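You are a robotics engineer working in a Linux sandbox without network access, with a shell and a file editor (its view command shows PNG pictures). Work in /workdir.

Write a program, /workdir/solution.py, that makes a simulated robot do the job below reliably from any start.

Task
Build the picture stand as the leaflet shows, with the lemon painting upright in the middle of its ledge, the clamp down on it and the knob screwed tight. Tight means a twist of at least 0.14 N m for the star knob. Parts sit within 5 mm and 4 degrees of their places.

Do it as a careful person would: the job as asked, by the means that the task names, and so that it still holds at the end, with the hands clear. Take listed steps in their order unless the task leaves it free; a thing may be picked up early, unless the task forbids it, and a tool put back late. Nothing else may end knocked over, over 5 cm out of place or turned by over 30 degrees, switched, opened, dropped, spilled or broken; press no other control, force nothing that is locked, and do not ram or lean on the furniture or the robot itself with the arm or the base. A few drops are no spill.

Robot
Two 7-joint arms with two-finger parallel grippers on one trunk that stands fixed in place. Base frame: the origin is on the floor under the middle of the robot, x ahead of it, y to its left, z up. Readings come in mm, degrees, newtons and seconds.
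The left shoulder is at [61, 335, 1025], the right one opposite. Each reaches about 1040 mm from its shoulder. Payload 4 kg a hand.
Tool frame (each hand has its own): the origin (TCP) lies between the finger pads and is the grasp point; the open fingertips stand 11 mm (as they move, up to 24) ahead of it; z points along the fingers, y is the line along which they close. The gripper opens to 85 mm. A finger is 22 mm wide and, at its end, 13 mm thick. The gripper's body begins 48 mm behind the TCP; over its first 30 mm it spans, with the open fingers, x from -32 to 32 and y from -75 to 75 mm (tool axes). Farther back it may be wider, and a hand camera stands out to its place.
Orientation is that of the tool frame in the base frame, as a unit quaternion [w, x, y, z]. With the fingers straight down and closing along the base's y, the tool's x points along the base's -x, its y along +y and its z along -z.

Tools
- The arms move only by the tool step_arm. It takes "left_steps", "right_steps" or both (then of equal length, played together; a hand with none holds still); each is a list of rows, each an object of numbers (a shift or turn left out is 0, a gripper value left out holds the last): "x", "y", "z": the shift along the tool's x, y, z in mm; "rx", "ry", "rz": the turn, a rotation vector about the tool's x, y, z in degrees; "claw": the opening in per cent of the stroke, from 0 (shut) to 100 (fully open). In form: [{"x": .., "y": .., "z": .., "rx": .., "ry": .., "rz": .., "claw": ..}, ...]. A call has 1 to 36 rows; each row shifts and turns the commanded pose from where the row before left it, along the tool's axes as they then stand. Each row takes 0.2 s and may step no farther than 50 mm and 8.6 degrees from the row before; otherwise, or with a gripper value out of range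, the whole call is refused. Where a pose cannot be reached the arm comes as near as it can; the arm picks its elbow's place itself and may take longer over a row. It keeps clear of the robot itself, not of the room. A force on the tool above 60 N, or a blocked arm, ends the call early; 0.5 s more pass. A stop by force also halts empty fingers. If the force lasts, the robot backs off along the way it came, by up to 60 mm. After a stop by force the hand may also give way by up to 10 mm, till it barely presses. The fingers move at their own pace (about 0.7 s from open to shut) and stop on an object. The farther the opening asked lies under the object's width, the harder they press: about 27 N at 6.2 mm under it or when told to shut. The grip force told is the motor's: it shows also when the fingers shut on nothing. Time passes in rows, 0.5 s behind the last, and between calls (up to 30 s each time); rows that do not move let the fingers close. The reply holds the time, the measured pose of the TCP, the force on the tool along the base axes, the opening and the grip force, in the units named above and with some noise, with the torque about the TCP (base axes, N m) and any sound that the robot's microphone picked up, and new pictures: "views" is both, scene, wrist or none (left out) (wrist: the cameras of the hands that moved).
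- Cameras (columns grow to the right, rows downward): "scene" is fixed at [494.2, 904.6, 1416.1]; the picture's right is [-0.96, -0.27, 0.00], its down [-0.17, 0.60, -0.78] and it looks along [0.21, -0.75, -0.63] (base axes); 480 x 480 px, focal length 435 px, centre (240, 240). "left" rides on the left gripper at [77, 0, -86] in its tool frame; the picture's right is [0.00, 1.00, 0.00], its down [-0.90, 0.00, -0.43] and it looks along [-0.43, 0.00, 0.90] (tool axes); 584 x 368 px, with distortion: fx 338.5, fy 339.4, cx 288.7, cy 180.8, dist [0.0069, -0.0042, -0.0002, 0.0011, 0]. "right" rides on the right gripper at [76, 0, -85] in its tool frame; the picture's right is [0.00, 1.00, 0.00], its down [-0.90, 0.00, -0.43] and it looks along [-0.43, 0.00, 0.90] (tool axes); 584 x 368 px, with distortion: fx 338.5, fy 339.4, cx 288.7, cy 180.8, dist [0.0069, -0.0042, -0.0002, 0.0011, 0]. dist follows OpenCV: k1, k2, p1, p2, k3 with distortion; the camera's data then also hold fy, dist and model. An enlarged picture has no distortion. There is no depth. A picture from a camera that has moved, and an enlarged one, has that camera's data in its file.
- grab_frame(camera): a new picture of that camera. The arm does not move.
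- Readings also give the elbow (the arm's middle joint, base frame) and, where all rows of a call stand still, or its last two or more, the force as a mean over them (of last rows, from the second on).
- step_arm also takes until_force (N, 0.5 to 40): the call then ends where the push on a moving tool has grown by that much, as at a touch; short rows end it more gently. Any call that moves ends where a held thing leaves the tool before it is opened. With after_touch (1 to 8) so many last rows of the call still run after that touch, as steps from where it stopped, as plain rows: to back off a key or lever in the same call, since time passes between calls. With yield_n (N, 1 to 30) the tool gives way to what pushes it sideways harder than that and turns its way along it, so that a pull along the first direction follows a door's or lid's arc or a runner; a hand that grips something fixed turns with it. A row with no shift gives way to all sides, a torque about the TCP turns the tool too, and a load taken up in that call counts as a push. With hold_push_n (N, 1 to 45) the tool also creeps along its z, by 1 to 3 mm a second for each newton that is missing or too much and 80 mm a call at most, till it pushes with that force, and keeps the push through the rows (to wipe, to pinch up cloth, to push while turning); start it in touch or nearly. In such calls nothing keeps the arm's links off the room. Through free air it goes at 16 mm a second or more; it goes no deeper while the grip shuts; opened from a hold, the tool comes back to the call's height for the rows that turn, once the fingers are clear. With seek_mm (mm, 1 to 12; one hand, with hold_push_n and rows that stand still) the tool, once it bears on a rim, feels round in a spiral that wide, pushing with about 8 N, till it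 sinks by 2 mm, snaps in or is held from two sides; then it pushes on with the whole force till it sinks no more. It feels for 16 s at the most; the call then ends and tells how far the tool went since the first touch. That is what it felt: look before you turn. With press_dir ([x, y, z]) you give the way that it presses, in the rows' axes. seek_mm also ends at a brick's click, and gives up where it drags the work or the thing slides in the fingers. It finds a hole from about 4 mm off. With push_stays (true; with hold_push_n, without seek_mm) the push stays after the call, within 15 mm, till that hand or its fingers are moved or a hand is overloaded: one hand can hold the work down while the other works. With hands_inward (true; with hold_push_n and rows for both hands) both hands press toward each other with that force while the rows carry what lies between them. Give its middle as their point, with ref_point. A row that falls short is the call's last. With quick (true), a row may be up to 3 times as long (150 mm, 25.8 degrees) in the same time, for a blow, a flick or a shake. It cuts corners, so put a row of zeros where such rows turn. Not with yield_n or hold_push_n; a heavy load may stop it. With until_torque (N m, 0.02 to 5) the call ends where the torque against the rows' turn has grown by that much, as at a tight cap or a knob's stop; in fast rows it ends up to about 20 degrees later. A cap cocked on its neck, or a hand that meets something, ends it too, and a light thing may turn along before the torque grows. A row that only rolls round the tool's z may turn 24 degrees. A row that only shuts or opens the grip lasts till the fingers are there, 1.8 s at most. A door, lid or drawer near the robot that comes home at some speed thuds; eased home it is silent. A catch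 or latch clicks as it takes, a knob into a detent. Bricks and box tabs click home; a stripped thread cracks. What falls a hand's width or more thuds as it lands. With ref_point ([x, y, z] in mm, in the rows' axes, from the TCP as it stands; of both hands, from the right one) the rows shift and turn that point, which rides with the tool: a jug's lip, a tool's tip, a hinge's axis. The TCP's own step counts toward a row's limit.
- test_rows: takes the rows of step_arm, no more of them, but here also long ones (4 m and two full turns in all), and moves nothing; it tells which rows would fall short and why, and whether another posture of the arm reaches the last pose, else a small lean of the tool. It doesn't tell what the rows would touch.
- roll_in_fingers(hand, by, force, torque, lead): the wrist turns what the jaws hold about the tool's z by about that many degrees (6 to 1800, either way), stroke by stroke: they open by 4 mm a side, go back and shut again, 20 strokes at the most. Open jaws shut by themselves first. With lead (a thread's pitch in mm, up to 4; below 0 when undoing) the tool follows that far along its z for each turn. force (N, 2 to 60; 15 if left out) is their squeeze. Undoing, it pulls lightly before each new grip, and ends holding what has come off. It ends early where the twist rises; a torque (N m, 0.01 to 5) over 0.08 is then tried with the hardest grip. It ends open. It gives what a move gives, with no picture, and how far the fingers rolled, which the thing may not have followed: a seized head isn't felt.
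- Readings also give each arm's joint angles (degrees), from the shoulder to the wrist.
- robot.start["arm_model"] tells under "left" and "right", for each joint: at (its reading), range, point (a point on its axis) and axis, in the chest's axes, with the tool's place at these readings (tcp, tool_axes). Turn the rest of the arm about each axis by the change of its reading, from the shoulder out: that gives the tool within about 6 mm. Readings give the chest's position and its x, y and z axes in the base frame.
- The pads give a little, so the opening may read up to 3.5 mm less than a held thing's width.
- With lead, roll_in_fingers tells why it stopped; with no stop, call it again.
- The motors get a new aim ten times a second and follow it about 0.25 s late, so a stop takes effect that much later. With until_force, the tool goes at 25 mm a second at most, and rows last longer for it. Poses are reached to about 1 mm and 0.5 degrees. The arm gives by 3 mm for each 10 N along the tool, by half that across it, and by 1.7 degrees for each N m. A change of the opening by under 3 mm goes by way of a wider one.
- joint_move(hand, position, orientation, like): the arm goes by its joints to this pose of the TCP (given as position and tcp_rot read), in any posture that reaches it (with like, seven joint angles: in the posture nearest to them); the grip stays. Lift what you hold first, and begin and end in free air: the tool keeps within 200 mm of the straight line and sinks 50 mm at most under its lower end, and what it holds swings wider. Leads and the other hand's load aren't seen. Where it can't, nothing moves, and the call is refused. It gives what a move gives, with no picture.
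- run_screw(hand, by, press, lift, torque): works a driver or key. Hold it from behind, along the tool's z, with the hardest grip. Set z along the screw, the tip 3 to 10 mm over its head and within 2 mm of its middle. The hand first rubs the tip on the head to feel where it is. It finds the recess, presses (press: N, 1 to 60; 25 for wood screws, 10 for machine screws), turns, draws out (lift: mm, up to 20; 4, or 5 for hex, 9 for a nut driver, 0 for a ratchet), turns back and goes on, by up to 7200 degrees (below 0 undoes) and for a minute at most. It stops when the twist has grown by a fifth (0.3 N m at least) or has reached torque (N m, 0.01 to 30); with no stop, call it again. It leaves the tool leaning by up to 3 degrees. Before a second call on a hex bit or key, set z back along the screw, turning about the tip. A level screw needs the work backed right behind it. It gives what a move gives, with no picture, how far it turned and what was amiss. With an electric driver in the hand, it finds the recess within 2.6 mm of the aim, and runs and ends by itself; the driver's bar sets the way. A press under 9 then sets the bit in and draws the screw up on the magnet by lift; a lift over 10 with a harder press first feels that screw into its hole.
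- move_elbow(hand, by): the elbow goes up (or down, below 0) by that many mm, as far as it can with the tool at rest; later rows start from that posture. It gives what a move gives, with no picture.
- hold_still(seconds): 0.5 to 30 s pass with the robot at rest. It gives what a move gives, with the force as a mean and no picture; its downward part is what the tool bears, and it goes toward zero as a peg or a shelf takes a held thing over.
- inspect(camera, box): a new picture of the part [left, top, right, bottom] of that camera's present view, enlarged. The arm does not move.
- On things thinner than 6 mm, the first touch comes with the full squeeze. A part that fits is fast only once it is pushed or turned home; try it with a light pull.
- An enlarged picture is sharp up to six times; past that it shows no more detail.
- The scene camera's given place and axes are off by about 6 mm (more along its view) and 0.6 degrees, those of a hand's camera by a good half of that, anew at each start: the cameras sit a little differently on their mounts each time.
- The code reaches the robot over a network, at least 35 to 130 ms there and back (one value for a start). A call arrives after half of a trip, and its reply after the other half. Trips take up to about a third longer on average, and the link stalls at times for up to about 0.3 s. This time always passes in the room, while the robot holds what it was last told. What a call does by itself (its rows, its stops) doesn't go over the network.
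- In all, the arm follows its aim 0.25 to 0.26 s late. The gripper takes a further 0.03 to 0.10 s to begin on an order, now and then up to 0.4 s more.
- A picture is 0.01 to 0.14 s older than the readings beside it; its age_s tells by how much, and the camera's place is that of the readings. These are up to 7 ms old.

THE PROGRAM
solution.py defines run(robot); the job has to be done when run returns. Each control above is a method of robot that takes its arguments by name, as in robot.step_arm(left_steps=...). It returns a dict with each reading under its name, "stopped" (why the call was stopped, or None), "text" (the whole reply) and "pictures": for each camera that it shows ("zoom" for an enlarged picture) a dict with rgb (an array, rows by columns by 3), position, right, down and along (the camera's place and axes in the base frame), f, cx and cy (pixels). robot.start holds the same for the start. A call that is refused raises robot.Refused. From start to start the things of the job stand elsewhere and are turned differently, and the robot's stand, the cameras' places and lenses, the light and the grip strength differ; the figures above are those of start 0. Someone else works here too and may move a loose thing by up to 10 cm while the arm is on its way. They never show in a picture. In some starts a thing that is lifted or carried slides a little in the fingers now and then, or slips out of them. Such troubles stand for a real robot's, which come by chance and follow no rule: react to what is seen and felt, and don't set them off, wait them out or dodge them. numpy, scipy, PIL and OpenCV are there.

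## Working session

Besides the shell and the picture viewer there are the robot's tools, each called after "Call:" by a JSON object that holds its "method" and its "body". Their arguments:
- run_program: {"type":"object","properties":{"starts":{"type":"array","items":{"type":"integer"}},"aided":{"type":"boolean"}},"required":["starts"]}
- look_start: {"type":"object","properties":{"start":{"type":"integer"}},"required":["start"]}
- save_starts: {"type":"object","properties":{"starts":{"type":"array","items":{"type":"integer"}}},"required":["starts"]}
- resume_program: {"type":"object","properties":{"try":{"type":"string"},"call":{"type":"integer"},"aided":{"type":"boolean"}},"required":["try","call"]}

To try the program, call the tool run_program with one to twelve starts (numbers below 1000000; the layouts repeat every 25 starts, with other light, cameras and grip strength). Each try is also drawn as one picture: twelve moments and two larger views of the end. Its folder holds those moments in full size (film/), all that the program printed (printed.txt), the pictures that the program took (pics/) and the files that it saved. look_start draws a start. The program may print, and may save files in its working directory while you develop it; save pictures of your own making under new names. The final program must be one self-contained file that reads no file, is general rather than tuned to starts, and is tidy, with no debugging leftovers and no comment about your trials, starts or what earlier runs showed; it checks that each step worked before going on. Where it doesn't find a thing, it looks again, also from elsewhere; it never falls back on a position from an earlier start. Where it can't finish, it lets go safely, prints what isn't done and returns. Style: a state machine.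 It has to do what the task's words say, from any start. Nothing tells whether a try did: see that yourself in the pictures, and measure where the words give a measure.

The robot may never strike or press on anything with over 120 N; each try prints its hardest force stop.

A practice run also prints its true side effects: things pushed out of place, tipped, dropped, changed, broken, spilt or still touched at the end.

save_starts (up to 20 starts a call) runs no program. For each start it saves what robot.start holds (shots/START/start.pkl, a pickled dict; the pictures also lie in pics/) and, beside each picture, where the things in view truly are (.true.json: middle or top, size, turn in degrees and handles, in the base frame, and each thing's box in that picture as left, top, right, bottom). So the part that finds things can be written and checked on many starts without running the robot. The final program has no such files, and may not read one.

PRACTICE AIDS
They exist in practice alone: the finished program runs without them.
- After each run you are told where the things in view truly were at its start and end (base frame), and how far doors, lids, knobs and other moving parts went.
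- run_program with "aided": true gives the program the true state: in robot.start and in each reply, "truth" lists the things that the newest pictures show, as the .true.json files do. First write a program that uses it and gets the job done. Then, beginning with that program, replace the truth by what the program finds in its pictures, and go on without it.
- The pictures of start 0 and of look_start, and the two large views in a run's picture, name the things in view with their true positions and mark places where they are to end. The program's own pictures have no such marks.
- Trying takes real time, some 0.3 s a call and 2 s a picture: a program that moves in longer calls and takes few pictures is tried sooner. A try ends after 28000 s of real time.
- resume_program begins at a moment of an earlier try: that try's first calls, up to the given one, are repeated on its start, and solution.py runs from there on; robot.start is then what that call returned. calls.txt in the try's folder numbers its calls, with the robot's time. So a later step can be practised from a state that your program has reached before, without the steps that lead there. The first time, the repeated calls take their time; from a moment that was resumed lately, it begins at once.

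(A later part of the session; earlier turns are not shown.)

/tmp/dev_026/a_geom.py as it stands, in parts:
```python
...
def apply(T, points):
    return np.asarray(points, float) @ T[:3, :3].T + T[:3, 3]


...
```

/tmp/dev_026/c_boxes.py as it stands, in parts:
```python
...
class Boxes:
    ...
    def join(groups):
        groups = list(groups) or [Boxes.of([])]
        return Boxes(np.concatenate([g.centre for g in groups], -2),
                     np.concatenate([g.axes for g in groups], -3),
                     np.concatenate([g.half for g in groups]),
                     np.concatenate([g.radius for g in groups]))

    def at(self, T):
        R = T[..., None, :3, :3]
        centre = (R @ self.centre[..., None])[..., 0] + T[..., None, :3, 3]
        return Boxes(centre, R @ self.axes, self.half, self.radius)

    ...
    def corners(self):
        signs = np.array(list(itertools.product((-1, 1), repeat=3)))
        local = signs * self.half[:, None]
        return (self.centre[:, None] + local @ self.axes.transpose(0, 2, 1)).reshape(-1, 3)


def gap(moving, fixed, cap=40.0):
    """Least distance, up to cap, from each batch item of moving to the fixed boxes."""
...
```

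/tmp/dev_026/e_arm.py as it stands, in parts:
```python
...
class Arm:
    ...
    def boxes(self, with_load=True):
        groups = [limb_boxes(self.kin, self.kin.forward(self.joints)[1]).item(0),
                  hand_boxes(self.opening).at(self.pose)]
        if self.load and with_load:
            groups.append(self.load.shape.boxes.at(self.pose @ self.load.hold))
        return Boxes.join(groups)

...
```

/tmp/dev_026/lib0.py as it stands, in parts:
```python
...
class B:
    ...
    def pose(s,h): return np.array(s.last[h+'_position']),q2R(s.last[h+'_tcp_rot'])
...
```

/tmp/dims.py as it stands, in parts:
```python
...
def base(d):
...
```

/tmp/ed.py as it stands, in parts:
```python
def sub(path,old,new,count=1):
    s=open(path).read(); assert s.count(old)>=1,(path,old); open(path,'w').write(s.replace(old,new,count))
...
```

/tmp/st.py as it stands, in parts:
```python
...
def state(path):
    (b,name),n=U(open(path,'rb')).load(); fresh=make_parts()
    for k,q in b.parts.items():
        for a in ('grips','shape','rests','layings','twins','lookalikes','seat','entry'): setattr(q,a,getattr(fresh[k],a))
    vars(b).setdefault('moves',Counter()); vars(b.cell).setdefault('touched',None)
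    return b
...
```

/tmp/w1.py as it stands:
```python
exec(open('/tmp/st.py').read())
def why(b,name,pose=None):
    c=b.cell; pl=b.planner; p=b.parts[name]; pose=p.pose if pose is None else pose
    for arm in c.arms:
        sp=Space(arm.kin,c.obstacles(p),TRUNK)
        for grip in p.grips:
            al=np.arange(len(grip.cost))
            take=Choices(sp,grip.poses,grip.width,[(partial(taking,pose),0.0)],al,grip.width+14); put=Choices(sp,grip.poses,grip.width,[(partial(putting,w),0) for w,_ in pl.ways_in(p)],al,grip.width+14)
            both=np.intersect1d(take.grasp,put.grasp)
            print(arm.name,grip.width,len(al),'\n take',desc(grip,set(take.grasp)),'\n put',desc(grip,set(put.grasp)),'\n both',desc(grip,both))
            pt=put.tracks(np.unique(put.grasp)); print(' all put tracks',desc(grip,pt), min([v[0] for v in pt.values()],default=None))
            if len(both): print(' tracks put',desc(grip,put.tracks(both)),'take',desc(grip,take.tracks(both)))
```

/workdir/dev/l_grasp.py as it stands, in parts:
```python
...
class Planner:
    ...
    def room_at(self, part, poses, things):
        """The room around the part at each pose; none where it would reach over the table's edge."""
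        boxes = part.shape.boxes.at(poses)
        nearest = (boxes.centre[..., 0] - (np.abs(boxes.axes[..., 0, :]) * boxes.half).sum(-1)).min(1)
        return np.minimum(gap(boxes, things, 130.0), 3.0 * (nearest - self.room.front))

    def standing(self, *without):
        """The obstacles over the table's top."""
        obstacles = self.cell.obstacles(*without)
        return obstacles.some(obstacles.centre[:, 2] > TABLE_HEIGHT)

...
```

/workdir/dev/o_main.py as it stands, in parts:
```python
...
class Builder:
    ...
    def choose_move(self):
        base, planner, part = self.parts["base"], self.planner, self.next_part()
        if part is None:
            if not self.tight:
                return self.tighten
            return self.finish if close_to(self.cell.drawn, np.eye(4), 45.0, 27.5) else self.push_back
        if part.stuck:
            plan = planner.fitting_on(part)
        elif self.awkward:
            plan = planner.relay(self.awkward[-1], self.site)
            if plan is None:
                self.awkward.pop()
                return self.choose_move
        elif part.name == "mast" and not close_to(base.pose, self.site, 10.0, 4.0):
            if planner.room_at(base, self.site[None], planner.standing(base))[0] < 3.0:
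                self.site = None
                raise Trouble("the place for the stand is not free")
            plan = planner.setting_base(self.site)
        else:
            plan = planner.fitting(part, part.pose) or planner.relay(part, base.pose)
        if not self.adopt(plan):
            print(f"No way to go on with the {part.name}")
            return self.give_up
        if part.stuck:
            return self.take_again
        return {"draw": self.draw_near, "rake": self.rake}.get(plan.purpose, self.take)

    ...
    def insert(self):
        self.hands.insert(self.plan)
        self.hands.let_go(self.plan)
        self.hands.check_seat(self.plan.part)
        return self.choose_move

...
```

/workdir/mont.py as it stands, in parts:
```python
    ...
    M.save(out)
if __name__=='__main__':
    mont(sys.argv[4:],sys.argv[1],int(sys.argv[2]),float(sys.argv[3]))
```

```bash
cd /workdir/dev && cat i_fit.py c_boxes.py y_dev.py off.py
```

```text
# ----------------------------------------------------------- model fitting

def visible_edges(shape, T, picture, blockers, spacing=4.0):
    """Edge samples in view: model points, model tangents, whether outline, and length in mm."""
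    camera = picture.pose
    eye = apply(inv(T), camera[:3, 3])
    pixel = np.linalg.norm(eye - shape.middle) / picture.f
    stride = max(1, int(spacing * pixel / 1.5))
    rows = shape.rows[stride // 2::stride]
    core, tangent, n1, n2, radius = rows[:, :3], rows[:, 3:6], rows[:, 6:9], rows[:, 9:12], rows[:, 12:13]
    view = unit(eye - core)
    f1, f2 = (view * n1).sum(1), (view * n2).sum(1)
    crease = (f1 > 0.06) & (f2 > 0.06)
    side = unit(np.cross(tangent, view))
    side *= np.sign((side * (n1 + n2)).sum(1, keepdims=True))
    normal = np.where(crease[:, None], unit(n1 + n2), side)
    points = core + radius * normal
    keep = np.maximum(f1, f2) > 0.0
    keep &= ~(crease & ((radius[:, 0] > 2.5) | ((n1 * n2).sum(1) > 0.5)))
    keep &= np.abs((tangent * view).sum(1)) < 0.95
    placed = apply(T, points)
    keep &= picture.inside(picture.project(placed, camera)[0], 5.0) & (placed[:, 2] > TABLE_HEIGHT + 3.5)
    index = np.flatnonzero(keep)
    index = index[~hidden(eye, points[index] + 1.2 * view[index], shape.boxes, 1.0)]
    index = index[~hidden(camera[:3, 3], apply(T, points[index] + 1.2 * view[index]), blockers, 0.3)]
    return points[index], tangent[index], ~crease[index], rows[index, 13] * stride


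def edge_candidates(picture, pixels, along, normals, reach):
    """Offsets in pixels and strengths of the three best edges across each sample."""
    offsets = np.arange(-reach - 3, reach + 4, dtype=float)
    spots = (pixels[:, None, None] + normals[:, None, None] * offsets[:, None]
             + along[:, None, None] * np.array([-3.0, -1.0, 1.0, 3.0])[:, None, None]).astype(np.float32)
    spots = spots.reshape(len(pixels), -1, 2)
    profile = cv2.remap(picture.tone, spots, None, cv2.INTER_LINEAR, borderMode=cv2.BORDER_REPLICATE)
    profile = profile.reshape(len(pixels), 4, -1, 3).mean(1)
    slope = (profile[:, 3:-1] - profile[:, 1:-3]) * 0.75 + (profile[:, 4:] - profile[:, :-4]) * 0.125
    chroma = slope - slope.mean(2, keepdims=True)
    g = np.sqrt((slope ** 2).mean(2) + 6.0 * (chroma ** 2).mean(2))
    left, middle, right = g[:, :-2], g[:, 1:-1], g[:, 2:]
    strength = np.where((middle >= left) & (middle > right), middle, 0.0)
    fine = offsets[3:-3] + 0.5 * (left - right) / np.minimum(left - 2 * middle + right, -1e-6)
    best = np.argsort(-strength, 1)[:, :3]
    return np.take_along_axis(fine, best, 1), np.take_along_axis(strength, best, 1)


class Freedom:
    """A small unknown motion about a pivot frame; spread holds its six deviations (mm, degrees)."""

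    def __init__(self, pivot, spread):
        self.pivot, self.spread = pivot, np.maximum(np.asarray(spread, float), 1e-3)
        self.back, self.x = np.linalg.inv(pivot), np.zeros(6)

    def change(self):
        return self.pivot @ frame(self.x[:3], rot(self.x[3:])) @ self.back

    def slopes(self, points, normals):
        lever = np.cross(points - self.pivot[:3, 3], normals)
        return np.c_[normals @ self.pivot[:3, :3], np.radians(lever) @ self.pivot[:3, :3]]


class Body:
    """A shape whose pose is fitted.

    Seen is the length of its edges in view and support the share that the pictures bear out;
    weakest is that share for the edges that fix it along its worst axis.
    """

    def __init__(self, shape, start, *freedoms):
        self.shape, self.start, self.freedoms = shape, start, freedoms
        self.support = self.weakest = self.seen = 0.0

    @property
    def pose(self):
        T = self.start
        for freedom in self.freedoms[::-1]:
            T = freedom.change() @ T
        return T


class Evidence:
    """The edges found in one picture near where a body's pose predicts them."""

    def __init__(self, body, picture, wobble, blockers, reach):
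        self.body, self.picture, self.wobble = body, picture, wobble
        T = wobble.change() @ body.pose
        self.points, tangents, outline, self.length = visible_edges(body.shape, T, picture, blockers)
        if len(self.points) < 4:
            return
        placed = apply(T, self.points)
        pixels, depth = picture.project(placed)
        along = unit(picture.project(apply(T, self.points + 0.5 * tangents))[0] - pixels)
        self.normals, self.scale = along[:, ::-1] * (1, -1), depth / picture.f
        span = int(np.clip(reach / np.median(self.scale), 3, 45))
        offsets, strength = edge_candidates(picture, pixels, along, self.normals, span)
        self.found = (pixels * self.normals).sum(1)[:, None] + offsets
        self.quality = strength ** 2 / (strength ** 2 + 0.025 ** 2) * (strength > 0.008)
        self.quality *= 0.5 + 0.5 * strength / (strength.max(1, keepdims=True) + 1e-6)
        self.sigma = np.hypot(np.where(outline, 0.2, 0.4), 0.35 * self.scale)
        across = np.c_[self.normals, -(self.normals * (pixels - picture.centre)).sum(1) / picture.f]
        across = across @ picture.pose[:3, :3].T
        self.slopes = {f: f.slopes(placed, across) for f in (wobble, *body.freedoms)}
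        self.counts = (self.length * np.where(outline, 1.0, 0.5))[:, None] * (across @ T[:3, :3]) ** 2

    def pull(self, slack):
        """Miss in mm, likeness and weight of each sample, with the candidates judged at the given slack."""
        pixels = self.picture.project(apply(self.wobble.change() @ self.body.pose, self.points))[0]
        miss = (self.found - (pixels * self.normals).sum(1)[:, None]) * self.scale[:, None]
        like = self.quality / (1.0 + (miss / np.hypot(slack, 1.5 * self.sigma)[:, None]) ** 2 / 2) ** 2
        best = like.argmax(1)[:, None]
        miss, like = (np.take_along_axis(v, best, 1)[:, 0] for v in (miss, like))
        return miss, like, like * self.length / 15.0 / (self.sigma ** 2 + 0.25 * slack ** 2)


def fit_bodies(bodies, pictures, hiders, reach=6.0):
    """Fits the bodies' freedoms to the pictures' edges; each viewpoint may be a little off."""
    wobbles = {}
    for picture in pictures:
        place = picture.pose[:3, 3]
        same = [w for w in wobbles.values() if np.linalg.norm(w.pivot[:3, 3] - place) < 1.0]
        wobbles[picture] = same[0] if same else Freedom(picture.pose, (0.4, 0.4, 0.4, 0.07, 0.07, 0.07))
    freedoms = list(dict.fromkeys([f for body in bodies for f in body.freedoms] + list(wobbles.values())))
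    slots = {f: np.arange(6 * k, 6 * k + 6) for k, f in enumerate(freedoms)}
    prior = np.concatenate([f.spread for f in freedoms]) ** -2.0
    for window in reach / 2.0 ** np.arange(np.ceil(np.log2(reach)) + 1):
        solids = {body: body.shape.boxes.at(body.pose) for body in bodies}
        evidence = [Evidence(body, picture, wobbles[picture], Boxes.join(
                        [picture.blockers, hiders] + [solids[b] for b in bodies if b is not body]), window + 0.5)
                    for body in bodies for picture in pictures]
        for slack in window * np.array([0.5, 0.35, 0.25, 0.2] if window > 1.0 else [0.4, 0.2, 0.0, 0.0]):
            H, g = np.diag(prior), -prior * np.concatenate([f.x for f in freedoms])
            tally = {body: np.zeros((2, 3)) for body in bodies}
            for item in (item for item in evidence if len(item.points) >= 4):
                miss, like, w = item.pull(slack)
                J, where = np.hstack(list(item.slopes.values())), np.concatenate([slots[f] for f in item.slopes])
                H[np.ix_(where, where)] += (J.T * w) @ J
                g[where] += (J.T * w) @ miss
                tally[item.body] += like @ item.counts, item.counts.sum(0)
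            step = np.linalg.solve(H, g)
            for f in freedoms:
                f.x = f.x + step[slots[f]]
    for body, (support, seen) in tally.items():
        body.support, body.seen = support.sum() / max(seen.sum(), 1.0), seen.sum()
        body.weakest = ((support + 3.0 * body.support) / (seen + 3.0)).min()


# ------------------------------------------------------------------ solids

class Boxes:
    """Oriented boxes with rounded margins; centres and axes may carry a batch axis."""

    def __init__(self, centre, axes, half, radius):
        self.centre, self.axes, self.half, self.radius = centre, axes, half, radius

    @staticmethod
    def of(spans, radius=0.0):
        """From rows (x0, x1, y0, y1, z0, z1)."""
        s = np.array(spans, float).reshape(-1, 3, 2)
        return Boxes(s.mean(2), np.tile(np.eye(3), (len(s), 1, 1)),
                     np.abs(s[..., 1] - s[..., 0]) / 2, np.zeros(len(s)) + radius)

    @staticmethod
    def join(groups):
        groups = list(groups) or [Boxes.of([])]
        return Boxes(np.concatenate([g.centre for g in groups], -2),
                     np.concatenate([g.axes for g in groups], -3),
                     np.concatenate([g.half for g in groups]),
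                     np.concatenate([g.radius for g in groups]))

    def at(self, T):
        R = T[..., None, :3, :3]
        centre = (R @ self.centre[..., None])[..., 0] + T[..., None, :3, 3]
        return Boxes(centre, R @ self.axes, self.half, self.radius)

    def grown(self, by):
        return Boxes(self.centre, self.axes, self.half, self.radius + by)

    def some(self, which):
        return Boxes(self.centre[which], self.axes[which], self.half[which], self.radius[which])

    def item(self, i):
        return Boxes(self.centre[i], self.axes[i], self.half, self.radius)

    def corners(self):
        signs = np.array(list(itertools.product((-1, 1), repeat=3)))
        local = signs * self.half[:, None]
        return (self.centre[:, None] + local @ self.axes.transpose(0, 2, 1)).reshape(-1, 3)


def gap(moving, fixed, cap=40.0):
    """Least distance, up to cap, from each batch item of moving to the fixed boxes."""
    n = len(moving.centre)
    out = np.full(n, cap)
    if not len(fixed.half) or not n:
        return out
    if n > 600:
        return np.concatenate([gap(moving.item(slice(i, i + 600)), fixed, cap) for i in range(0, n, 600)])
    to_local = fixed.axes.transpose(1, 0, 2).reshape(3, -1)
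    local = (moving.centre @ to_local).reshape(n, -1, len(fixed.half), 3)
    local -= np.einsum("bi,bij->bj", fixed.centre, fixed.axes)
    outside = np.maximum(np.abs(local) - fixed.half, 0.0)
    reach = np.linalg.norm(moving.half, axis=1) + moving.radius + cap
    i, a, b = np.nonzero((outside ** 2).sum(-1) < (reach[:, None] + fixed.radius) ** 2)
    if not len(i):
        return out
    t, ha, hb = local[i, a, b], moving.half[a], fixed.half[b]
    A = moving.axes[i, a].transpose(0, 2, 1) @ fixed.axes[b]
    near = np.clip(t, -hb, hb)
    for _ in range(3):
        own = t + np.einsum("ki,kij->kj", np.clip(np.einsum("kij,kj->ki", A, near - t), -ha, ha), A)
        near = np.clip(own, -hb, hb)
    eye = np.broadcast_to(np.eye(3), A.shape)
    crossed = np.cross(A[:, :, None], eye[:, None]).reshape(-1, 9, 3)
    axes = np.concatenate([A, eye, crossed, (own - near)[:, None]], 1)
    size = np.linalg.norm(axes, axis=2)
    apart = (np.abs(axes @ t[..., None]) - np.abs(axes) @ hb[..., None]
             - np.abs(axes @ A.transpose(0, 2, 1)) @ ha[..., None])[..., 0]
    apart = np.where(size > 1e-3, apart / np.maximum(size, 1e-3), -1e3).max(1)
    np.minimum.at(out, i, apart - moving.radius[a] - fixed.radius[b])
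    return out


def hidden(eye, points, boxes, shrink=0.0):
    """Which points the boxes hide from the eye."""
    if not len(boxes.half) or not len(points):
        return np.zeros(len(points), bool)
    half = boxes.half + boxes.radius[:, None] * 0.9 - shrink
    o = np.einsum("bi,bij->bj", eye - boxes.centre, boxes.axes)
    d = ((points - eye) @ boxes.axes.transpose(1, 0, 2).reshape(3, -1)).reshape(len(points), -1, 3)
    d = 1.0 / np.where(np.abs(d) < 1e-9, 1e-9, d)
    t0, t1 = (-half - o) * d, (half - o) * d
    enter, leave = np.minimum(t0, t1).max(2), np.maximum(t0, t1).min(2)
    return ((enter < leave) & (enter > 0) & (enter < 1)).any(1)


def fingertip(opening):
    """How far the fingertips stand ahead of the TCP."""
    return 24.0 - 57.0 * (1.0 - np.sqrt(1.0 - ((opening / 2.0 - 6.0) / 57.0) ** 2))


def finger_boxes(opening):
    h, t = opening / 2.0, fingertip(opening)
    return Boxes.of([(x0, x1, s * y0, s * y1, z0, z1) for s in (1, -1)
                     for x0, x1, y0, y1, z0, z1 in ((-11, 11, h, h + 13, t - 38, t),
                                                    (-15, 15, h, h + 31, t - 58, t - 37),
                                                    (-20, 20, 58, 76, -60, -32))])


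def knuckle_boxes(opening):
    """The links that slant from the middle of the palm out to the fingers."""
    link, slant = Boxes.of([(-12, 12, -6, 6, 0, 57)]), np.degrees(np.arcsin((opening / 2.0 - 6.0) / 57.0))
    return Boxes.join([link.at(shift(0.0, 13.5 * s, -78.0) @ turn(EX, -slant * s)) for s in (1, -1)])


PALM = Boxes.of([(-20, 20, -76, 76, -92, -56), (-20, 20, -40, 40, -60, -46),
                 (-56, -30, -18, 18, -120, -80), (58, 100, -17, 17, -122, -80),
                 (30, 82, -50, 50, -167, -140)])
WRIST = Boxes.of([(-12, 12, -12, 12, -240, -122)], 25.0)
TRUNK = Boxes.of([(-170, 170, -430, 430, 600, 760), (-130, -20, -45, 45, 700, 1900)])


def hand_boxes(opening):
    return Boxes.join([finger_boxes(opening), PALM, WRIST])


def limb_boxes(kin, points):
    """Capsules for forearm, elbow, wrist, wrist link, upper arm and base column."""
    ends = ((3, 5), (3, 3), (5, 5), (5, 6), (1, 3), (0, 1))
    a, b = (points[:, [e[k] for e in ends]] for k in (0, 1))
    b[:, 3] = (a[:, 3] + b[:, 3]) / 2
    axes = np.zeros(a.shape + (3,))
    axes[..., 2] = z = unit(b - a + 1e-6 * EZ)
    axes[..., 0] = x = unit(np.cross(z, (0.36, 0.48, 0.8)))
    axes[..., 1] = np.cross(z, x)
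    half = np.array([kin.fore, 0, 0, 84.0, kin.upper, 130.0])[:, None] * EZ / 2
    return Boxes((a + b) / 2, axes, half, np.array([48.0, 66.0, 58.0, 44.0, 54.0, 54.0]))




import pickle,time,os,copyreg
np.set_printoptions(precision=2,suppress=True,linewidth=190)
class Logged:
    """dev: counts calls and logs them"""
    def __init__(s,robot,n=0): s.r=robot; s.start=robot.start; s.Refused=robot.Refused; s.n=n; s.last=None; s.verbose=False; s.n0=n; s.t0=time.time()
    def __getattr__(s,m):
        def f(**k):
            if s.n>s.n0+1100 or time.time()-s.t0>3900: raise SystemExit('dev limit')
            try: out=getattr(s.r,m)(**k); s.n+=1
            except s.Refused as e: print(f'   [{s.n} {m}] REFUSED',e); raise
            if 't' in out: s.last=out
            if out.get('stopped') and 'as much as was asked' not in out['stopped']: print(f'   [{s.n} {m}] STOP',out['stopped'])
            for key in out:
                if 'sound' in key or 'heard' in key: print(f'   [{s.n}]',key,out[key])
            if s.verbose: print(out['text'])
            return out
        return f
StandMoved=Trouble
def as_module():
    import sys,types
    m=types.ModuleType(__name__); m.__dict__.update(globals()); sys.modules[__name__]=m
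def dump(obj,rig,name):
    as_module()
    r=rig.robot; rig.robot=None; pics=rig.readings.pop('pictures',None)
    pickle.dump((obj,r.n),open(f'{name}_{r.n}.pkl','wb')); rig.robot=r
def draw(pic,items,name):
    im=np.ascontiguousarray(cv2.resize(pic.rgb,None,fx=2,fy=2,interpolation=cv2.INTER_CUBIC))
    for shape,T,hid in items:
        pts=visible_edges(shape,T,pic,Boxes.join([pic.blockers,hid]))[0]
        for u,v in pic.project(apply(T,pts))[0]: cv2.circle(im,(int((u*2+.5)*4),int((v*2+.5)*4)),5,(0,255,0),-1,cv2.LINE_AA,2)
    cv2.imwrite(name+'.jpg',im[...,::-1])
def v6(T): return np.r_[T[:3,3],rotvec(T[:3,:3])]
DRAW=True
def dev_state(b,state):
    r=b.cell.rig.robot; p=b.plan
    print(f'[{r.n}] t={b.cell.rig.readings["t"]:.0f} cpu={time.process_time():.0f} {state.__name__}',*( [p.part.name,p.arm.name,f'cost {p.cost:.0f} w {p.width:.0f} grasp',p.grasp[:3,3].round(),p.grasp[:3,2].round(1),'fits' if p.fits else p.way[-1][:2,3].round()] if state.__name__ in('take','draw_near','rake') else []),flush=True)
    grips={n:q.grips for n,q in b.parts.items()}
    for q in b.parts.values(): q.grips=None
    dump((b,state.__name__),b.cell.rig,'s_'+state.__name__)
    for n,q in b.parts.items(): q.grips=grips[n]
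def dev_measure(e,bodies,pictures,arm):
    base=list(bodies)[0]; beam=bodies[base].pose@BEAM; n=e.cell.rig.robot.n
    out=[f'base {bodies[base].support:.2f} {(v6(inv(base.pose)@bodies[base].pose)[[0,1,5]]).round(1)}']
    for p,b in bodies.items():
        if p is base: continue
        if arm and p is arm.load: out.append(f'HELD {p.name} {b.seen:.0f} {b.support:.2f} {b.weakest:.2f} d{v6(inv(arm.pose)@b.pose@inv(p.hold)).round(1)} at{v6(inv(beam@p.seat)@b.pose).round(1)}')
        elif p is list(bodies)[-1-bool(arm)] or b.seen>25 and b.support<0.4: out.append(f'{p.name} {b.seen:.0f} {b.support:.2f} {b.weakest:.2f} {v6(inv(beam@p.seat)@b.pose).round(1)}')
    print(f'    [{n}]','; '.join(out).replace('  ',' '))
    if DRAW:
        for i,pic in enumerate(pictures):
            draw(pic,[(b.shape,b.pose,Boxes.join([c.shape.boxes.at(c.pose) for c in bodies.values() if c is not b])) for b in bodies.values()],f'm{n}_{i}')
def dev_confirm(e,part,body,pictures):
    n=e.cell.rig.robot.n
    if body.seen: print(f"    [{n}] confirm", part.name, round(body.seen), round(body.support, 2), round(body.weakest, 2), v6(inv(part.pose) @ body.pose).round(1) if part.pose is not None else v6(body.pose))
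    if DRAW and not borne_out(body) and body.seen>25:
        for i,pic in enumerate(pictures): draw(pic,[(part.shape,body.pose,e.cell.things(part))],f'c{n}_{part.name.replace(" ","")}_{i}')
def dev_trouble(t):
    if not isinstance(t,Trouble):
        import traceback; print(traceback.format_exc())
def dev_found(e,part,pose,pictures):
    n=e.cell.rig.robot.n
    if part.last_seen is not None or part.upset:
        print(f'    [{n}] found',part.name,apply(pose,part.shape.middle).round(),'up',pose[2,:3].round(2))
        if DRAW:
            for i,pic in enumerate(pictures[:3]): draw(pic,[(part.shape,pose,e.cell.things(part))],f'f{n}_{part.name.replace(" ","")}_{i}')
def load_state(path,robot=None):
    as_module()
    (b,name),n=pickle.load(open(path,'rb'))
    fresh=make_parts()
    for k,q in b.parts.items():
        for a in ('grips','shape','rests','layings','twins','lookalikes','seat','entry'): setattr(q,a,getattr(fresh[k],a))
    for q in b.parts.values(): vars(q).setdefault('stuck',False)
    vars(b).setdefault('tight',False); vars(b).setdefault('moves',Counter()); vars(b.cell).setdefault('touched',None)
    if robot: b.cell.rig.robot=Logged(robot,n)
    return b,name
def run(robot):
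    global PATIENCE
    PATIENCE=int(open('/workdir/dev/PATIENCE').read())
    if robot.start['t']>0:
        b,name=load_state(open('/workdir/dev/RESUME').read().strip(),robot); b.troubles=[t for t in b.troubles[-1:] if name=='recover']; b.cell.rig.readings.update(robot.start)
    else: b,name=Builder(Logged(robot)),'survey'
    if os.path.exists('/workdir/dev/SCENE.py'):
        g=dict(globals(),b=b,name=name); exec(open('/workdir/dev/SCENE.py').read(),g); return
    b.work(getattr(b,name))
import pickle,time,sys,glob
def load_code(*parts):
    src=''.join(open(f).read() for p in parts for f in sorted(glob.glob(f'/workdir/dev/{p}_*.py')))
    return src
class FakeRobot:
    class Refused(Exception): pass
    def __init__(s,start): s.start=start
def load_survey(path):
    D=pickle.load(open(path,'rb')); c=Cell(FakeRobot(D['start']))
    pics=[Picture(l['data'],c.rig.arms[l['h']],l['position'],Boxes(**l['blockers'])) for l in D['log']]
    return c,pics
def tile(ims,cols,out='/tmp/m.png',scale=1.0):
    h=max(i.shape[0] for i in ims);w=max(i.shape[1] for i in ims)
    ims=[np.pad(i,((0,h-i.shape[0]),(0,w-i.shape[1]),(0,0))) for i in ims];ims+=[ims[0]*0]*(-len(ims)%cols)
    M=np.concatenate([np.concatenate(ims[i:i+cols],1) for i in range(0,len(ims),cols)])[...,::-1]
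    cv2.imwrite(out,cv2.resize(M,None,fx=scale,fy=scale,interpolation=cv2.INTER_AREA))
def teleport(c):
    def travel(arm,q):
        T=arm.kin.forward(q)[0][0]; x,y,z,w=Rotation.from_matrix(T[:3,:3]).as_quat()
        c.rig.readings.update({arm.name+'_position':T[:3,3],arm.name+'_tcp_rot':[w,x,y,z],arm.name+'_joint angles':q}); arm.aim=T
    c.travel=travel
def true_poses(things,table=740):
    out={};LIE=turn(EX,-90)
    for t in things:
        n=t['name'].split()[-1];x,y,z=t['centre'];F=frame((x,y,table),rot(EZ,t['yaw']))
        if n=='post': n='right post' if 'right post' not in out else 'left post'; out[n]=F@shift(0,-90.5,8)@LIE
        elif n=='mast': out[n]=F@shift(0,-145,7)@LIE
        elif n=='ledge': out[n]=F@shift(y=13.7)
        elif n=='clamp': out[n]=F@shift(0,-23,16.4)@LIE
        elif n=='painting': out[n]=F@shift(z=6); out['rest']=F
        elif n in('base','rail','knob','block'): out[n]=F
    return out
def layout(s):
    import json
    T={}
    for c in ['scene','left','right']:
        for t in json.load(open(f'/workdir/shots/{s}/pics/000_{c}.true.json'))['things']: T[(t['name'],tuple(t['centre']))]=t
    P=true_poses(sorted(T.values(),key=lambda t:t['centre'][1]))
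    if 'block' not in P: P['block']=frame({3:(745,-395,740),5:(695,-295,740)}[s],rot(EZ,-90))
    return P
def surveyed(s):
    import os
    c,pics=load_survey(f'/workdir/runs/009_start{s}/log.pkl'); f=f'/tmp/mounts9_{s}.pkl'
    if not os.path.exists(f): calibrate(c.arms,pics); pickle.dump([a.mount for a in c.arms],open(f,'wb'))
    for a,m in zip(c.arms,pickle.load(open(f,'rb'))): a.mount=m
    return c,pics
def known(s):
    import os
    c=Cell(FakeRobot(pickle.load(open(f'/workdir/shots/{s}/start.pkl','rb')))); f=f'/tmp/room9_{s}.pkl'
    if not os.path.exists(f):
        d,pics=surveyed(s)
        for a in d.arms: a.table_colour=table_colour([p for p in pics if p.arm is a],740)
        survey_room(d.room,pics); pickle.dump(vars(d.room),open(f,'wb'))
    vars(c.room).update(pickle.load(open(f,'rb'))); c.room.clutter=0
    for n,T in layout(s).items(): c.parts[n].pose=T
    c.parts['block'].pose=frame((c.room.front+209,c.room.wall+280,740)); c.parts['knob'].pose=c.parts['knob'].pose@turn(EZ,30)
    return c
def synthetic(seed):
    """a known layout with its parts drawn anew"""
    rng=np.random.default_rng(seed); c=known(seed%12); P=c.parts; bx,by=P['block'].pose[:2,3]; U_=rng.uniform
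    spec={'painting':(lambda:(bx+U_(100,215),by+U_(5,165),U_(-125,-55))),'ledge':(lambda:(bx+U_(-165,-95),by+U_(-45,85),rng.choice([-90,90])+U_(-15,20))),
          'clamp':(lambda:(bx+U_(-65,210),by+U_(-95,360),U_(-180,180))),'knob':(lambda:(bx+U_(-175,35),by+U_(-105,235),U_(-180,180)))}
    old={n:p.pose for n,p in P.items()}
    def jitter(n,d,a):
        m=apply(old[n],P[n].shape.middle)*(1,1,0); return shift(*(m+np.r_[U_(-d,d,2),0]))@turn(EZ,U_(-a,a))@shift(*-m)@old[n]
    for attempt in range(200):
        for n in P:
            if n!='block': P[n].pose=None
        for n in ('base','painting','ledge','mast','right post','left post','rail','clamp','knob'):
            for k in range(100):
                if n in spec:
                    x,y,yaw=spec[n](); T=true_poses([dict(name=n,centre=(x,y,0),yaw=yaw)])[n]
                else: T=jitter(n,30,180 if n=='rail' else 12)
                boxes=P[n].shape.boxes
                if n=='painting': boxes=Boxes.join([boxes,P['rest'].shape.boxes.at(inv(IN_REST))])
                b=boxes.at(T[None]); ob=c.obstacles(); ob=ob.some(ob.centre[:,2]>TABLE_HEIGHT)
                if gap(b,ob,60.)[0]>(50 if n=='painting' else 30 if n in spec else 17) and boxes.at(T).corners()[:,0].min()>c.room.front+15: break
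            else: break
            P[n].pose=T
            if n=='painting': P['rest'].pose=T@inv(IN_REST)
        else: return c
```

```bash
cd /workdir/dev && cp -r /workdir/dev /tmp/dev_028 && cat > /tmp/e1.py <<'E'
exec(open('/tmp/ed.py').read())
sub('o_main.py',"""            if planner.room_at(base, self.site[None], planner.standing(base))[0] < 3.0:
""","""            if gap(base.shape.boxes.at(self.site[None]), planner.standing(base))[0] < 3.0:
""")
E
python3 /tmp/e1.py; cat /tmp/ed.py
cat > /tmp/t30.py <<'E'
import sys; sys.path.insert(0,'/tmp')
exec(open('/tmp/st.py').read())
def plot(b,name,extra=()):
    im=np.full((900,1400,3),255,np.uint8)
    def px(p): return (int(700-(p[1]-100)*1.1),int(880-(p[0]-400)*1.1))
    def dr(boxes,col):
        for cs in boxes.corners().reshape(-1,8,3):
            h=cv2.convexHull(np.array([px(p) for p in cs],np.int32)); cv2.polylines(im,[h],True,col,1,cv2.LINE_AA)
    r=b.cell.room if hasattr(b,'cell') else b.room
    dr(r.boxes(),(150,150,150))
    for n,p in b.parts.items():
        if p.pose is not None: dr(p.boxes(),(0,0,0)); cv2.putText(im,n,px(p.pose[:3,3]),0,0.4,(200,0,0))
    for bx,col in extra: dr(bx,col)
    cv2.imwrite(name,im[200:,:])
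if __name__=='__main__':
  for k,p in enumerate(sys.argv[1:]):
    b=state(p); ex=[(b.parts['base'].shape.boxes.at(b.site),(0,0,255))] if b.site is not None else []
    plot(b,f'/tmp/p{k}.png',ex)
    for n,q in b.parts.items():
        if q.pose is not None: print(n,apply(q.pose,q.shape.middle).round(),q.pose[:3,2].round(2),q.fitted)
E
export OPENBLAS_NUM_THREADS=1; cd /workdir; python3 /tmp/t30.py runs/028_start16/s_choose_move_80.pkl runs/028_start20/s_choose_move_149.pkl runs/028_start21/s_choose_move_305.pkl | head -40; python3 mont.py /tmp/m.png 1 0.7 /tmp/p0.png /tmp/p1.png /tmp/p2.png
```

```text
def sub(path,old,new,count=1):
    s=open(path).read(); assert s.count(old)>=1,(path,old); open(path,'w').write(s.replace(old,new,count))
def cut(path,a,b,new):
    s=open(path).read(); i=s.index(a); j=s.index(b,i) if b else len(s); open(path,'w').write(s[:i]+new+s[j:])
base [610.  14. 766.] [-0. -0.  1.] False
mast [614.  15. 897.] [0.22 0.01 0.97] True
right post [610. 260. 748.] [ 1.   -0.01 -0.  ] False
left post [645. 297. 748.] [ 1.  0. -0.] False
ledge [ 737. -214.  758.] [ 0. -0.  1.] False
rail [758. 442. 749.] [0. 0. 1.] False
painting [ 937. -183.  826.] [-0.  0.  1.] False
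clamp [776. -30. 769.] [ 0.27  0.96 -0.  ] False
knob [ 548. -198.  761.] [0. 0. 1.] False
rest [ 937. -183.  751.] [0. 0. 1.] False
block [ 695. -344.  749.] [-0.  0.  1.] False
base [624. 102. 766.] [-0. -0.  1.] False
mast [629. 102. 899.] [0.22 0.03 0.97] True
right post [572. 378. 748.] [ 1.  0. -0.] False
left post [635. 343. 748.] [ 1. -0. -0.] False
ledge [ 567. -300.  758.] [-0. -0.  1.] False
rail [729. 484. 749.] [0. 0. 1.] False
painting [ 804. -226.  826.] [-0. -0.  1.] False
clamp [ 541. -103.  769.] [-0.88 -0.48 -0.  ] False
knob [ 696. -360.  761.] [-0.  0.  1.] False
rest [ 804. -226.  751.] [0. 0. 1.] False
block [ 694. -245.  749.] [-0.  0.  1.] False
base [679. -39. 766.] [-0. -0.  1.] False
mast [683. -38. 900.] [ 0.22 -0.    0.97] True
right post [ 669. -128.  847.] [ 0.22 -0.01  0.97] True
left post [672.  52. 847.] [ 0.23 -0.    0.97] True
ledge [647. -37. 807.] [ 0.2  -0.    0.98] True
rail [702. 452. 749.] [ 0. -0.  1.] False
painting [ 851. -203.  826.] [ 0. -0.  1.] False
clamp [556. 282. 769.] [ 0.  1. -0.] False
knob [ 657. -402.  761.] [0. 0. 1.] False
rest [ 850. -203.  751.] [0. 0. 1.] False
block [ 695. -294.  750.] [-0.  0.  1.] False
```

View /tmp/m.png

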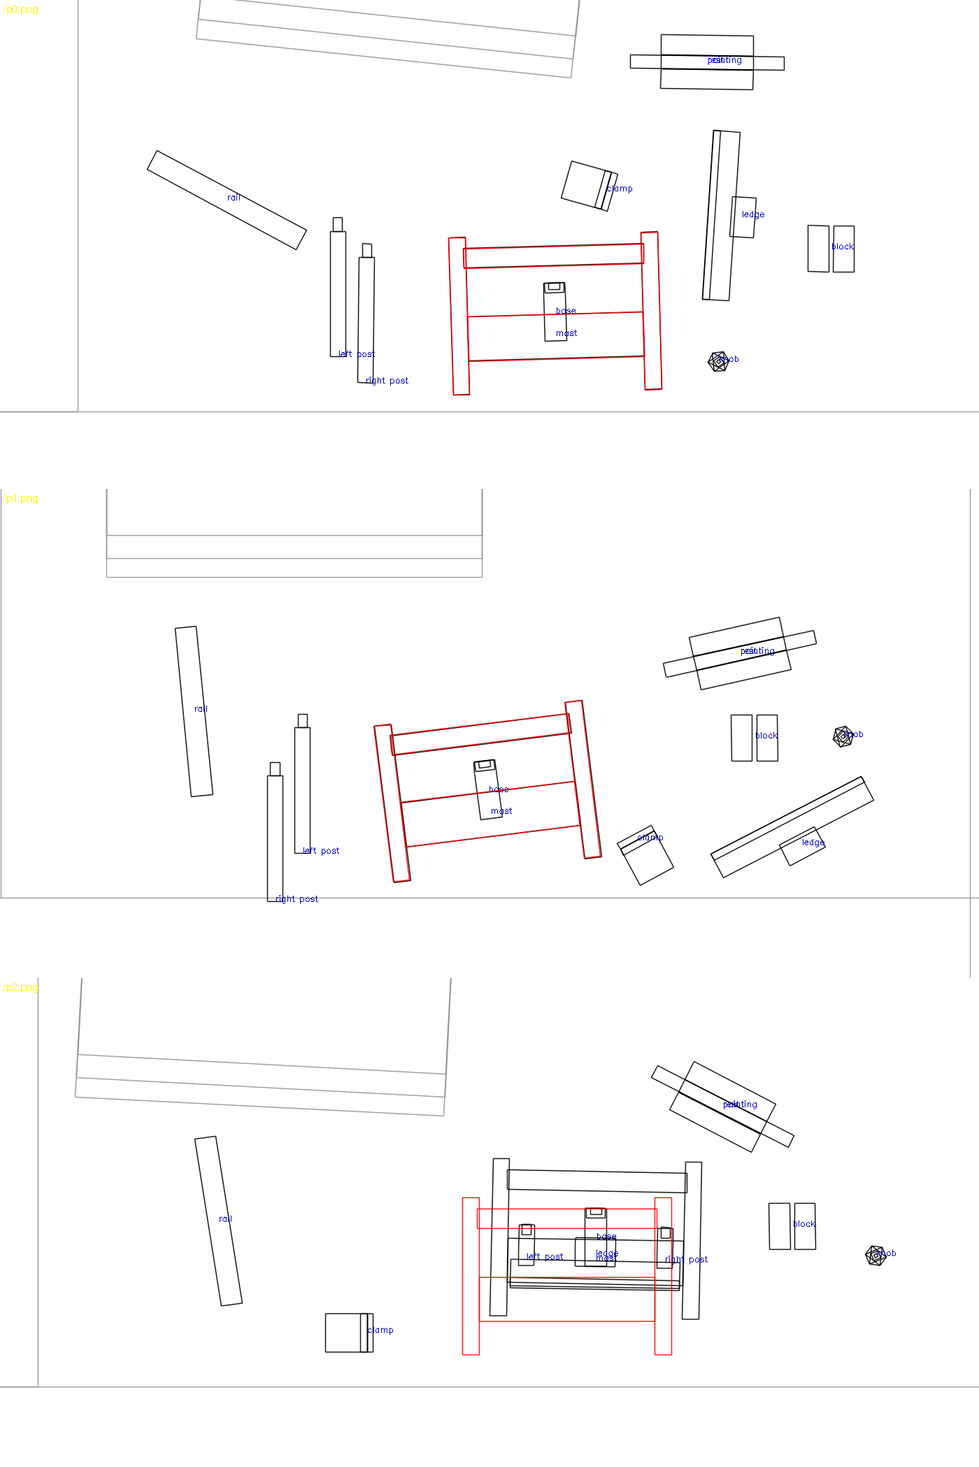

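```bash
cd /workdir/runs; for d in 01[5-9]_start* 02[0-2]_start* 02[4-8]_start*; do python3 - $d <<'P'
import sys,re
st=''; out=[]
for l in open(sys.argv[1]+'/printed.txt'):
    m=re.match(r'\[(\d+)\] t=(\d+) cpu=\d+ (\w+)(.*)',l)
    if m:
        if m[3] in('take','draw_near'): part=m[4].split(' cost')[0].strip()
        st=f'{m[1]}:{m[3]}'
    if l.startswith('Trouble') and ('longer' in l or 'moved' in l or 'left the' in l or 'stand at' in l): out.append(f'{st}({locals().get("part")}) {l[9:45].strip()}')
if out: print(sys.argv[1],' | '.join(out)[:330])
P
done 2>/dev/null | head -60
```

```text
019_start4 69:carry(mast left) the left arm was stopped on its way:
019_start8 33:take(base right) the base is no longer where it was | 48:take(base right) the base is no longer where it was | 360:carry(ledge left) the left arm was stopped on its way:
024_start1 54:take(knob right) the knob is no longer where it was | 70:take(knob right) the knob is no longer where it was | 86:take(knob right) the knob is no longer where it was | 100:take(knob right) the knob is no longer where it was
025_start25 185:take(left post left) the left post is no longer where it
025_start32 87:take(mast left) the mast is no longer where it was
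025_start36 400:take(clamp right) the fingers stand at 57 mm on the cl | 416:take(clamp right) the fingers stand at 57 mm on the cl | 428:take(clamp right) the fingers stand at 56 mm on the cl | 441:take(clamp right) the fingers stand at 56 mm on the cl | 452:take(clamp right) the fingers stand at 55 mm on the cl | 467:take(clamp right) the
026_start27 164:take(left post left) the left post is no longer where it
026_start28 367:draw_near(painting right) the fingers stand at 0 mm on the pai
026_start30 33:take(clamp right) the clamp is no longer where it was
026_start33 67:take(mast left) the mast is no longer where it was
026_start35 140:carry(left post left) the left arm was stopped on its way:
028_start15 358:take(rail left) the fingers stand at 0 mm on the rai | 370:search(rail left) the right arm was stopped on its way
028_start17 32:take(base right) the base is no longer where it was | 136:carry(right post left) the left arm was stopped on its way:
028_start20 132:take(right post left) the right post is no longer where it
028_start22 108:take(right post left) the right post is no longer where it | 259:take(ledge left) the ledge is no longer where it was
```

```bash
cd /workdir/dev; cat e_arm.py | sed -n 1,175p
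```

```text
# --------------------------------------------------------------- the robot

CAMERA_MOUNT = frame((76.8, 0.0, -85.3), np.array([[0.0, -0.9026, -0.4305],
                                                   [1.0, 0.0, 0.0],
                                                   [0.0, -0.4305, 0.9026]]) / (1.0, 1.0000086, 1.0000086))
LENS = np.array([338.5, 289.0, 181.0])
PICTURE_SIZE = np.array([584.0, 368.0])


class Trouble(Exception):
    """A step did not go as planned."""


class Refusal(Trouble):
    """The robot refused a call."""


class Moved(Trouble):
    """The thing that the work is done on has to be found anew."""

    def __init__(self, part):
        super().__init__(part)
        self.part = part

    def __str__(self):
        return f"the {self.part.name} is not where it was"


class BadHold(Trouble):
    """The part has to be taken anew."""


class Arm:
    """One arm: its readings, its commanded pose and its camera."""

    def __init__(self, rig, name):
        self.rig, self.name = rig, name
        start = rig.robot.start
        self.kin = Kinematics(start["arm_model"][name], np.array(start["chest position"]))
        self.mount = CAMERA_MOUNT.copy()
        self.table_colour = None
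        self.aim = self.pose
        self.load = None
        self.way_out = []
        self.moving = False

    def reading(self, key):
        return self.rig.readings[f"{self.name}_{key}"]

    @property
    def pose(self):
        w, x, y, z = self.reading("tcp_rot")
        return frame(self.reading("position"), Rotation.from_quat([x, y, z, w]).as_matrix())

    @property
    def joints(self):
        return np.array(self.reading("joint angles"), float)

    @property
    def roll(self):
        """The last joint's angle, counted the way that drives a screw in."""
        return self.joints[6] * self.kin.sign[6] * self.kin.tool[2, 2]

    @property
    def opening(self):
        return float(self.reading("finger_gap"))

    @property
    def force(self):
        return np.array(self.reading("ft_force"), float)

    def boxes(self, with_load=True):
        groups = [limb_boxes(self.kin, self.kin.forward(self.joints)[1]).item(0),
                  hand_boxes(self.opening).at(self.pose)]
        if self.load and with_load:
            groups.append(self.load.shape.boxes.at(self.pose @ self.load.hold))
        return Boxes.join(groups)

    def step(self, rows, **options):
        """Plays rows; returns why they were cut short, or None."""
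        stopped = self.rig.call("step_arm", **{f"{self.name}_steps": rows}, **options)
        self.moving = bool(stopped) or any(set(row) - {"claw"} for row in rows[-2:])
        for row in rows:
            v = [row.get(k, 0.0) for k in ("x", "y", "z", "rx", "ry", "rz")]
            self.aim = self.aim @ frame(v[:3], rot(v[3:]))
        if stopped:
            self.aim = self.pose
        elif "hold_push_n" in options:
            self.take_up(self.aim[:3, :3] @ options.get("press_dir", EZ))
        return stopped

    def take_up(self, direction):
        """Counts further moves, along that direction, from where the tool has got to."""
        self.aim = moved(self.aim, direction * (direction @ (self.pose - self.aim)[:3, 3]))

    def rows_to(self, goals, pace):
        rows, last = [], self.aim
        for goal in goals:
            distance, angle = difference(last, goal)
            n = int(max(1, np.ceil(distance / pace), np.ceil(angle / min(6.0, 1.0 + pace / 3.0))))
            poses = [between(last, goal, k / n) for k in range(n + 1)]
            for a, b in zip(poses, poses[1:]):
                d = inv(a) @ b
                values = np.r_[d[:3, 3], rotvec(d[:3, :3])]
                rows.append(dict(zip(("x", "y", "z", "rx", "ry", "rz"), map(float, values))))
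            last = goal
        return rows

    def line(self, *goals, pace=20.0, rest=0, **options):
        """Straight moves through the goals at pace mm a row, then rest rows at a standstill."""
        rows = self.rows_to(goals, pace) + [{}] * rest
        for i in range(0, len(rows), 36):
            stopped = self.step(rows[i:i + 36], **options)
            if stopped:
                return stopped
        return None

    def settle(self, goal):
        """Moves to the goal in free air, and makes up for a sag that exceeds the joints' coarseness."""
        for _ in range(3):
            if self.line(goal, rest=2):
                raise Trouble(f"the {self.name} hand met something")
            if close_to(self.pose, goal, 1.6, 0.6):
                break
            self.aim = between(self.aim, self.pose, 0.7)

    def wait(self, seconds=0.5):
        self.rig.call("hold_still", seconds=seconds)

    def steady(self):
        if self.moving:
            self.wait(0.8)
            self.moving = False

    def grip(self, opening):
        self.step([{"claw": float(np.clip(opening / 0.85, 0.0, 100.0))}])

    def swing(self, q, halvings=3):
        """Goes by the joints to the posture q, in shorter legs if refused; tells whether it got there."""
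        T = self.kin.forward(q)[0][0]
        x, y, z, w = Rotation.from_matrix(T[:3, :3]).as_quat()
        try:
            stopped = self.rig.call("joint_move", hand=self.name, position=T[:3, 3].tolist(),
                                    orientation=[w, x, y, z], like=q.tolist())
        except Refusal:
            return halvings > 0 and all(self.swing(leg, halvings - 1) for leg in ((self.joints + q) / 2, q))
        self.aim, self.moving = self.pose if stopped else T, True
        if stopped:
            raise Trouble(f"the {self.name} arm was stopped on its way: {stopped}")
        points = self.kin.forward(np.array([self.joints, q]))[1]
        return np.linalg.norm(points[0] - points[1], axis=1).max() < 90.0 and np.abs(self.joints - q).max() < 90.0


class Rig:
    """The robot and its latest readings."""

    def __init__(self, robot):
        self.robot = robot
        self.readings = dict(robot.start)
        self.arms = {name: Arm(self, name) for name in HANDS}

    def call(self, method, **arguments):
        try:
            reply = getattr(self.robot, method)(**arguments)
        except self.robot.Refused as refusal:
            raise Refusal(f"{method} was refused: {refusal}") from None
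        self.readings.update(reply)
        return reply["stopped"]

    def other(self, arm):
        return self.arms["left" if arm.name == "right" else "right"]
```

```bash
cd /workdir/runs; grep -l "base is not where" 01[5-9]_start*/printed.txt 02[0-2]_start*/printed.txt 02[4-8]_start*/printed.txt; grep -n "Trouble\|carry\|take\|found\|search" 028_start21/printed.txt | cut -c1-150 | head -24; cat > /tmp/t31.py <<'E'
exec(open('/tmp/w1.py').read())
b=state('/workdir/runs/028_start21/s_choose_move_305.pkl')
why(b,'rail')
E
cd /workdir; OPENBLAS_NUM_THREADS=1 python3 /tmp/t31.py | cut -c1-200 | head -40
```

```text
028_start21/printed.txt
13:[32] t=75 cpu=27 search
21:[32] t=75 cpu=72 take clamp left cost 39 w 50 grasp [  0. -24.   4.] [0.  0.9 0.5] [556. 259.]
25:[42] t=124 cpu=72 carry
28:[62] t=159 cpu=74 search
30:[62] t=159 cpu=74 take base right cost 10 w 52 grasp [  2. -28.  39.] [-0.3 -0.2 -0.9] [630.  -1.]
34:[74] t=182 cpu=75 carry
37:[93] t=222 cpu=83 search
39:[93] t=222 cpu=83 take mast left cost 42 w 28 grasp [  0. -22. 100.] [0. 1. 0.] fits
43:[104] t=244 cpu=84 carry
45:Trouble: the base is not where it was
47:[108] t=252 cpu=85 search
54:    [117] found base [679. -39. 766.] up [-0.  0.  1.]
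56:[117] t=272 cpu=87 carry
68:[153] t=322 cpu=92 take right post left cost 28 w 20 grasp [  0. -19.  85.] [0. 1. 0.] fits
72:[167] t=350 cpu=93 carry
85:[204] t=410 cpu=106 take left post left cost 28 w 20 grasp [  0. -19.  85.] [0. 1. 0.] fits
89:[219] t=438 cpu=108 carry
101:[256] t=514 cpu=130 take ledge left cost 28 w 52 grasp [  0. -15.  33.] [ 0.   0.9 -0.5] fits
105:[272] t=548 cpu=132 carry
117:[305] t=615 cpu=146 take rail left cost 16 w 28 grasp [-0.  0. 26.] [ 0.  0. -1.] [646. 422.]
121:[317] t=649 cpu=146 carry
124:[335] t=674 cpu=147 search
126:[335] t=674 cpu=159 take rail left cost 17 w 28 grasp [-0.  0. 26.] [ 0.  0. -1.] [646. 492.]
130:[346] t=699 cpu=159 carry
left 28.0 2248 
 take {(7, 0, -7, 1): 24, (5, 0, -9, -1): 26, (5, 0, -9, 1): 26, (3, 0, -10, -1): 39, (3, 0, -10, 1): 39, (0, 0, -10, 0): 88, (9, 0, -5, 1): 2, (7, 0, -7, -1): 15, (-3, 0, -10, 1): 12, (-3, 0, -10, -1
 put {(10, 0, 3, -1): 13, (10, 0, 3, 1): 13, (10, 0, 0, -1): 13, (10, 0, 0, 1): 13, (10, 0, -3, -1): 13, (10, 0, -3, 1): 13, (-10, 0, -3, 1): 13, (-10, 0, -3, -1): 13, (-10, 0, 0, 1): 13, (-10, 0, 0, 
 both {}
 all put tracks {(10, 0, 3, -1): 13, (10, 0, 3, 1): 13, (10, 0, 0, -1): 13, (10, 0, 0, 1): 13, (10, 0, -3, -1): 13, (10, 0, -3, 1): 13, (-10, 0, -3, 1): 13, (-10, 0, -3, -1): 13, (-10, 0, 0, 1): 13, (
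left 18.0 2436 
 take {} 
 put {(3, -10, 0, 0): 74, (5, -9, 0, 0): 62, (7, -7, 0, 0): 37, (-3, 10, 0, 0): 74, (-5, 9, 0, 0): 62, (-7, 7, 0, 0): 37, (-7, -7, 0, 0): 37, (-5, -9, 0, 0): 62, (-3, -10, 0, 0): 74, (5, 9, 0, 0): 62,
 both {}
 all put tracks {(-3, 10, 0, 0): 68, (-5, 9, 0, 0): 62, (-7, 7, 0, 0): 37, (-7, -7, 0, 0): 37, (-5, -9, 0, 0): 62, (-3, -10, 0, 0): 68, (5, 9, 0, 0): 62, (3, 10, 0, 0): 68, (0, 10, 0, 0): 68, (0, -10,
right 28.0 2248 
 take {} 
 put {(9, 0, 5, -1): 32, (9, 0, 5, 1): 34, (10, 0, 3, -1): 13, (10, 0, 3, 1): 13, (10, 0, 0, -1): 13, (10, 0, 0, 1): 13, (10, 0, -3, -1): 13, (10, 0, -3, 1): 13, (9, 0, -5, -1): 34, (9, 0, -5, 1): 32,
 both {}
 all put tracks {(10, 0, 3, -1): 13, (10, 0, 3, 1): 13, (10, 0, 0, -1): 13, (10, 0, 0, 1): 13, (10, 0, -3, -1): 13, (10, 0, -3, 1): 13, (9, 0, 5, -1): 15, (9, 0, 5, 1): 16, (9, 0, -5, -1): 16, (9, 0, 
right 18.0 2436 
 take {} 
 put {(3, -10, 0, 0): 74, (5, -9, 0, 0): 62, (7, -7, 0, 0): 37, (-3, 10, 0, 0): 74, (-5, 9, 0, 0): 62, (-7, 7, 0, 0): 37, (-7, -7, 0, 0): 37, (-5, -9, 0, 0): 62, (-3, -10, 0, 0): 74, (5, 9, 0, 0): 62,
 both {}
 all put tracks {(-3, 10, 0, 0): 68, (-5, 9, 0, 0): 62, (-7, 7, 0, 0): 37, (-7, -7, 0, 0): 37, (-5, -9, 0, 0): 62, (-3, -10, 0, 0): 68, (5, 9, 0, 0): 62, (3, 10, 0, 0): 68, (0, 10, 0, 0): 68, (0, -10,
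```

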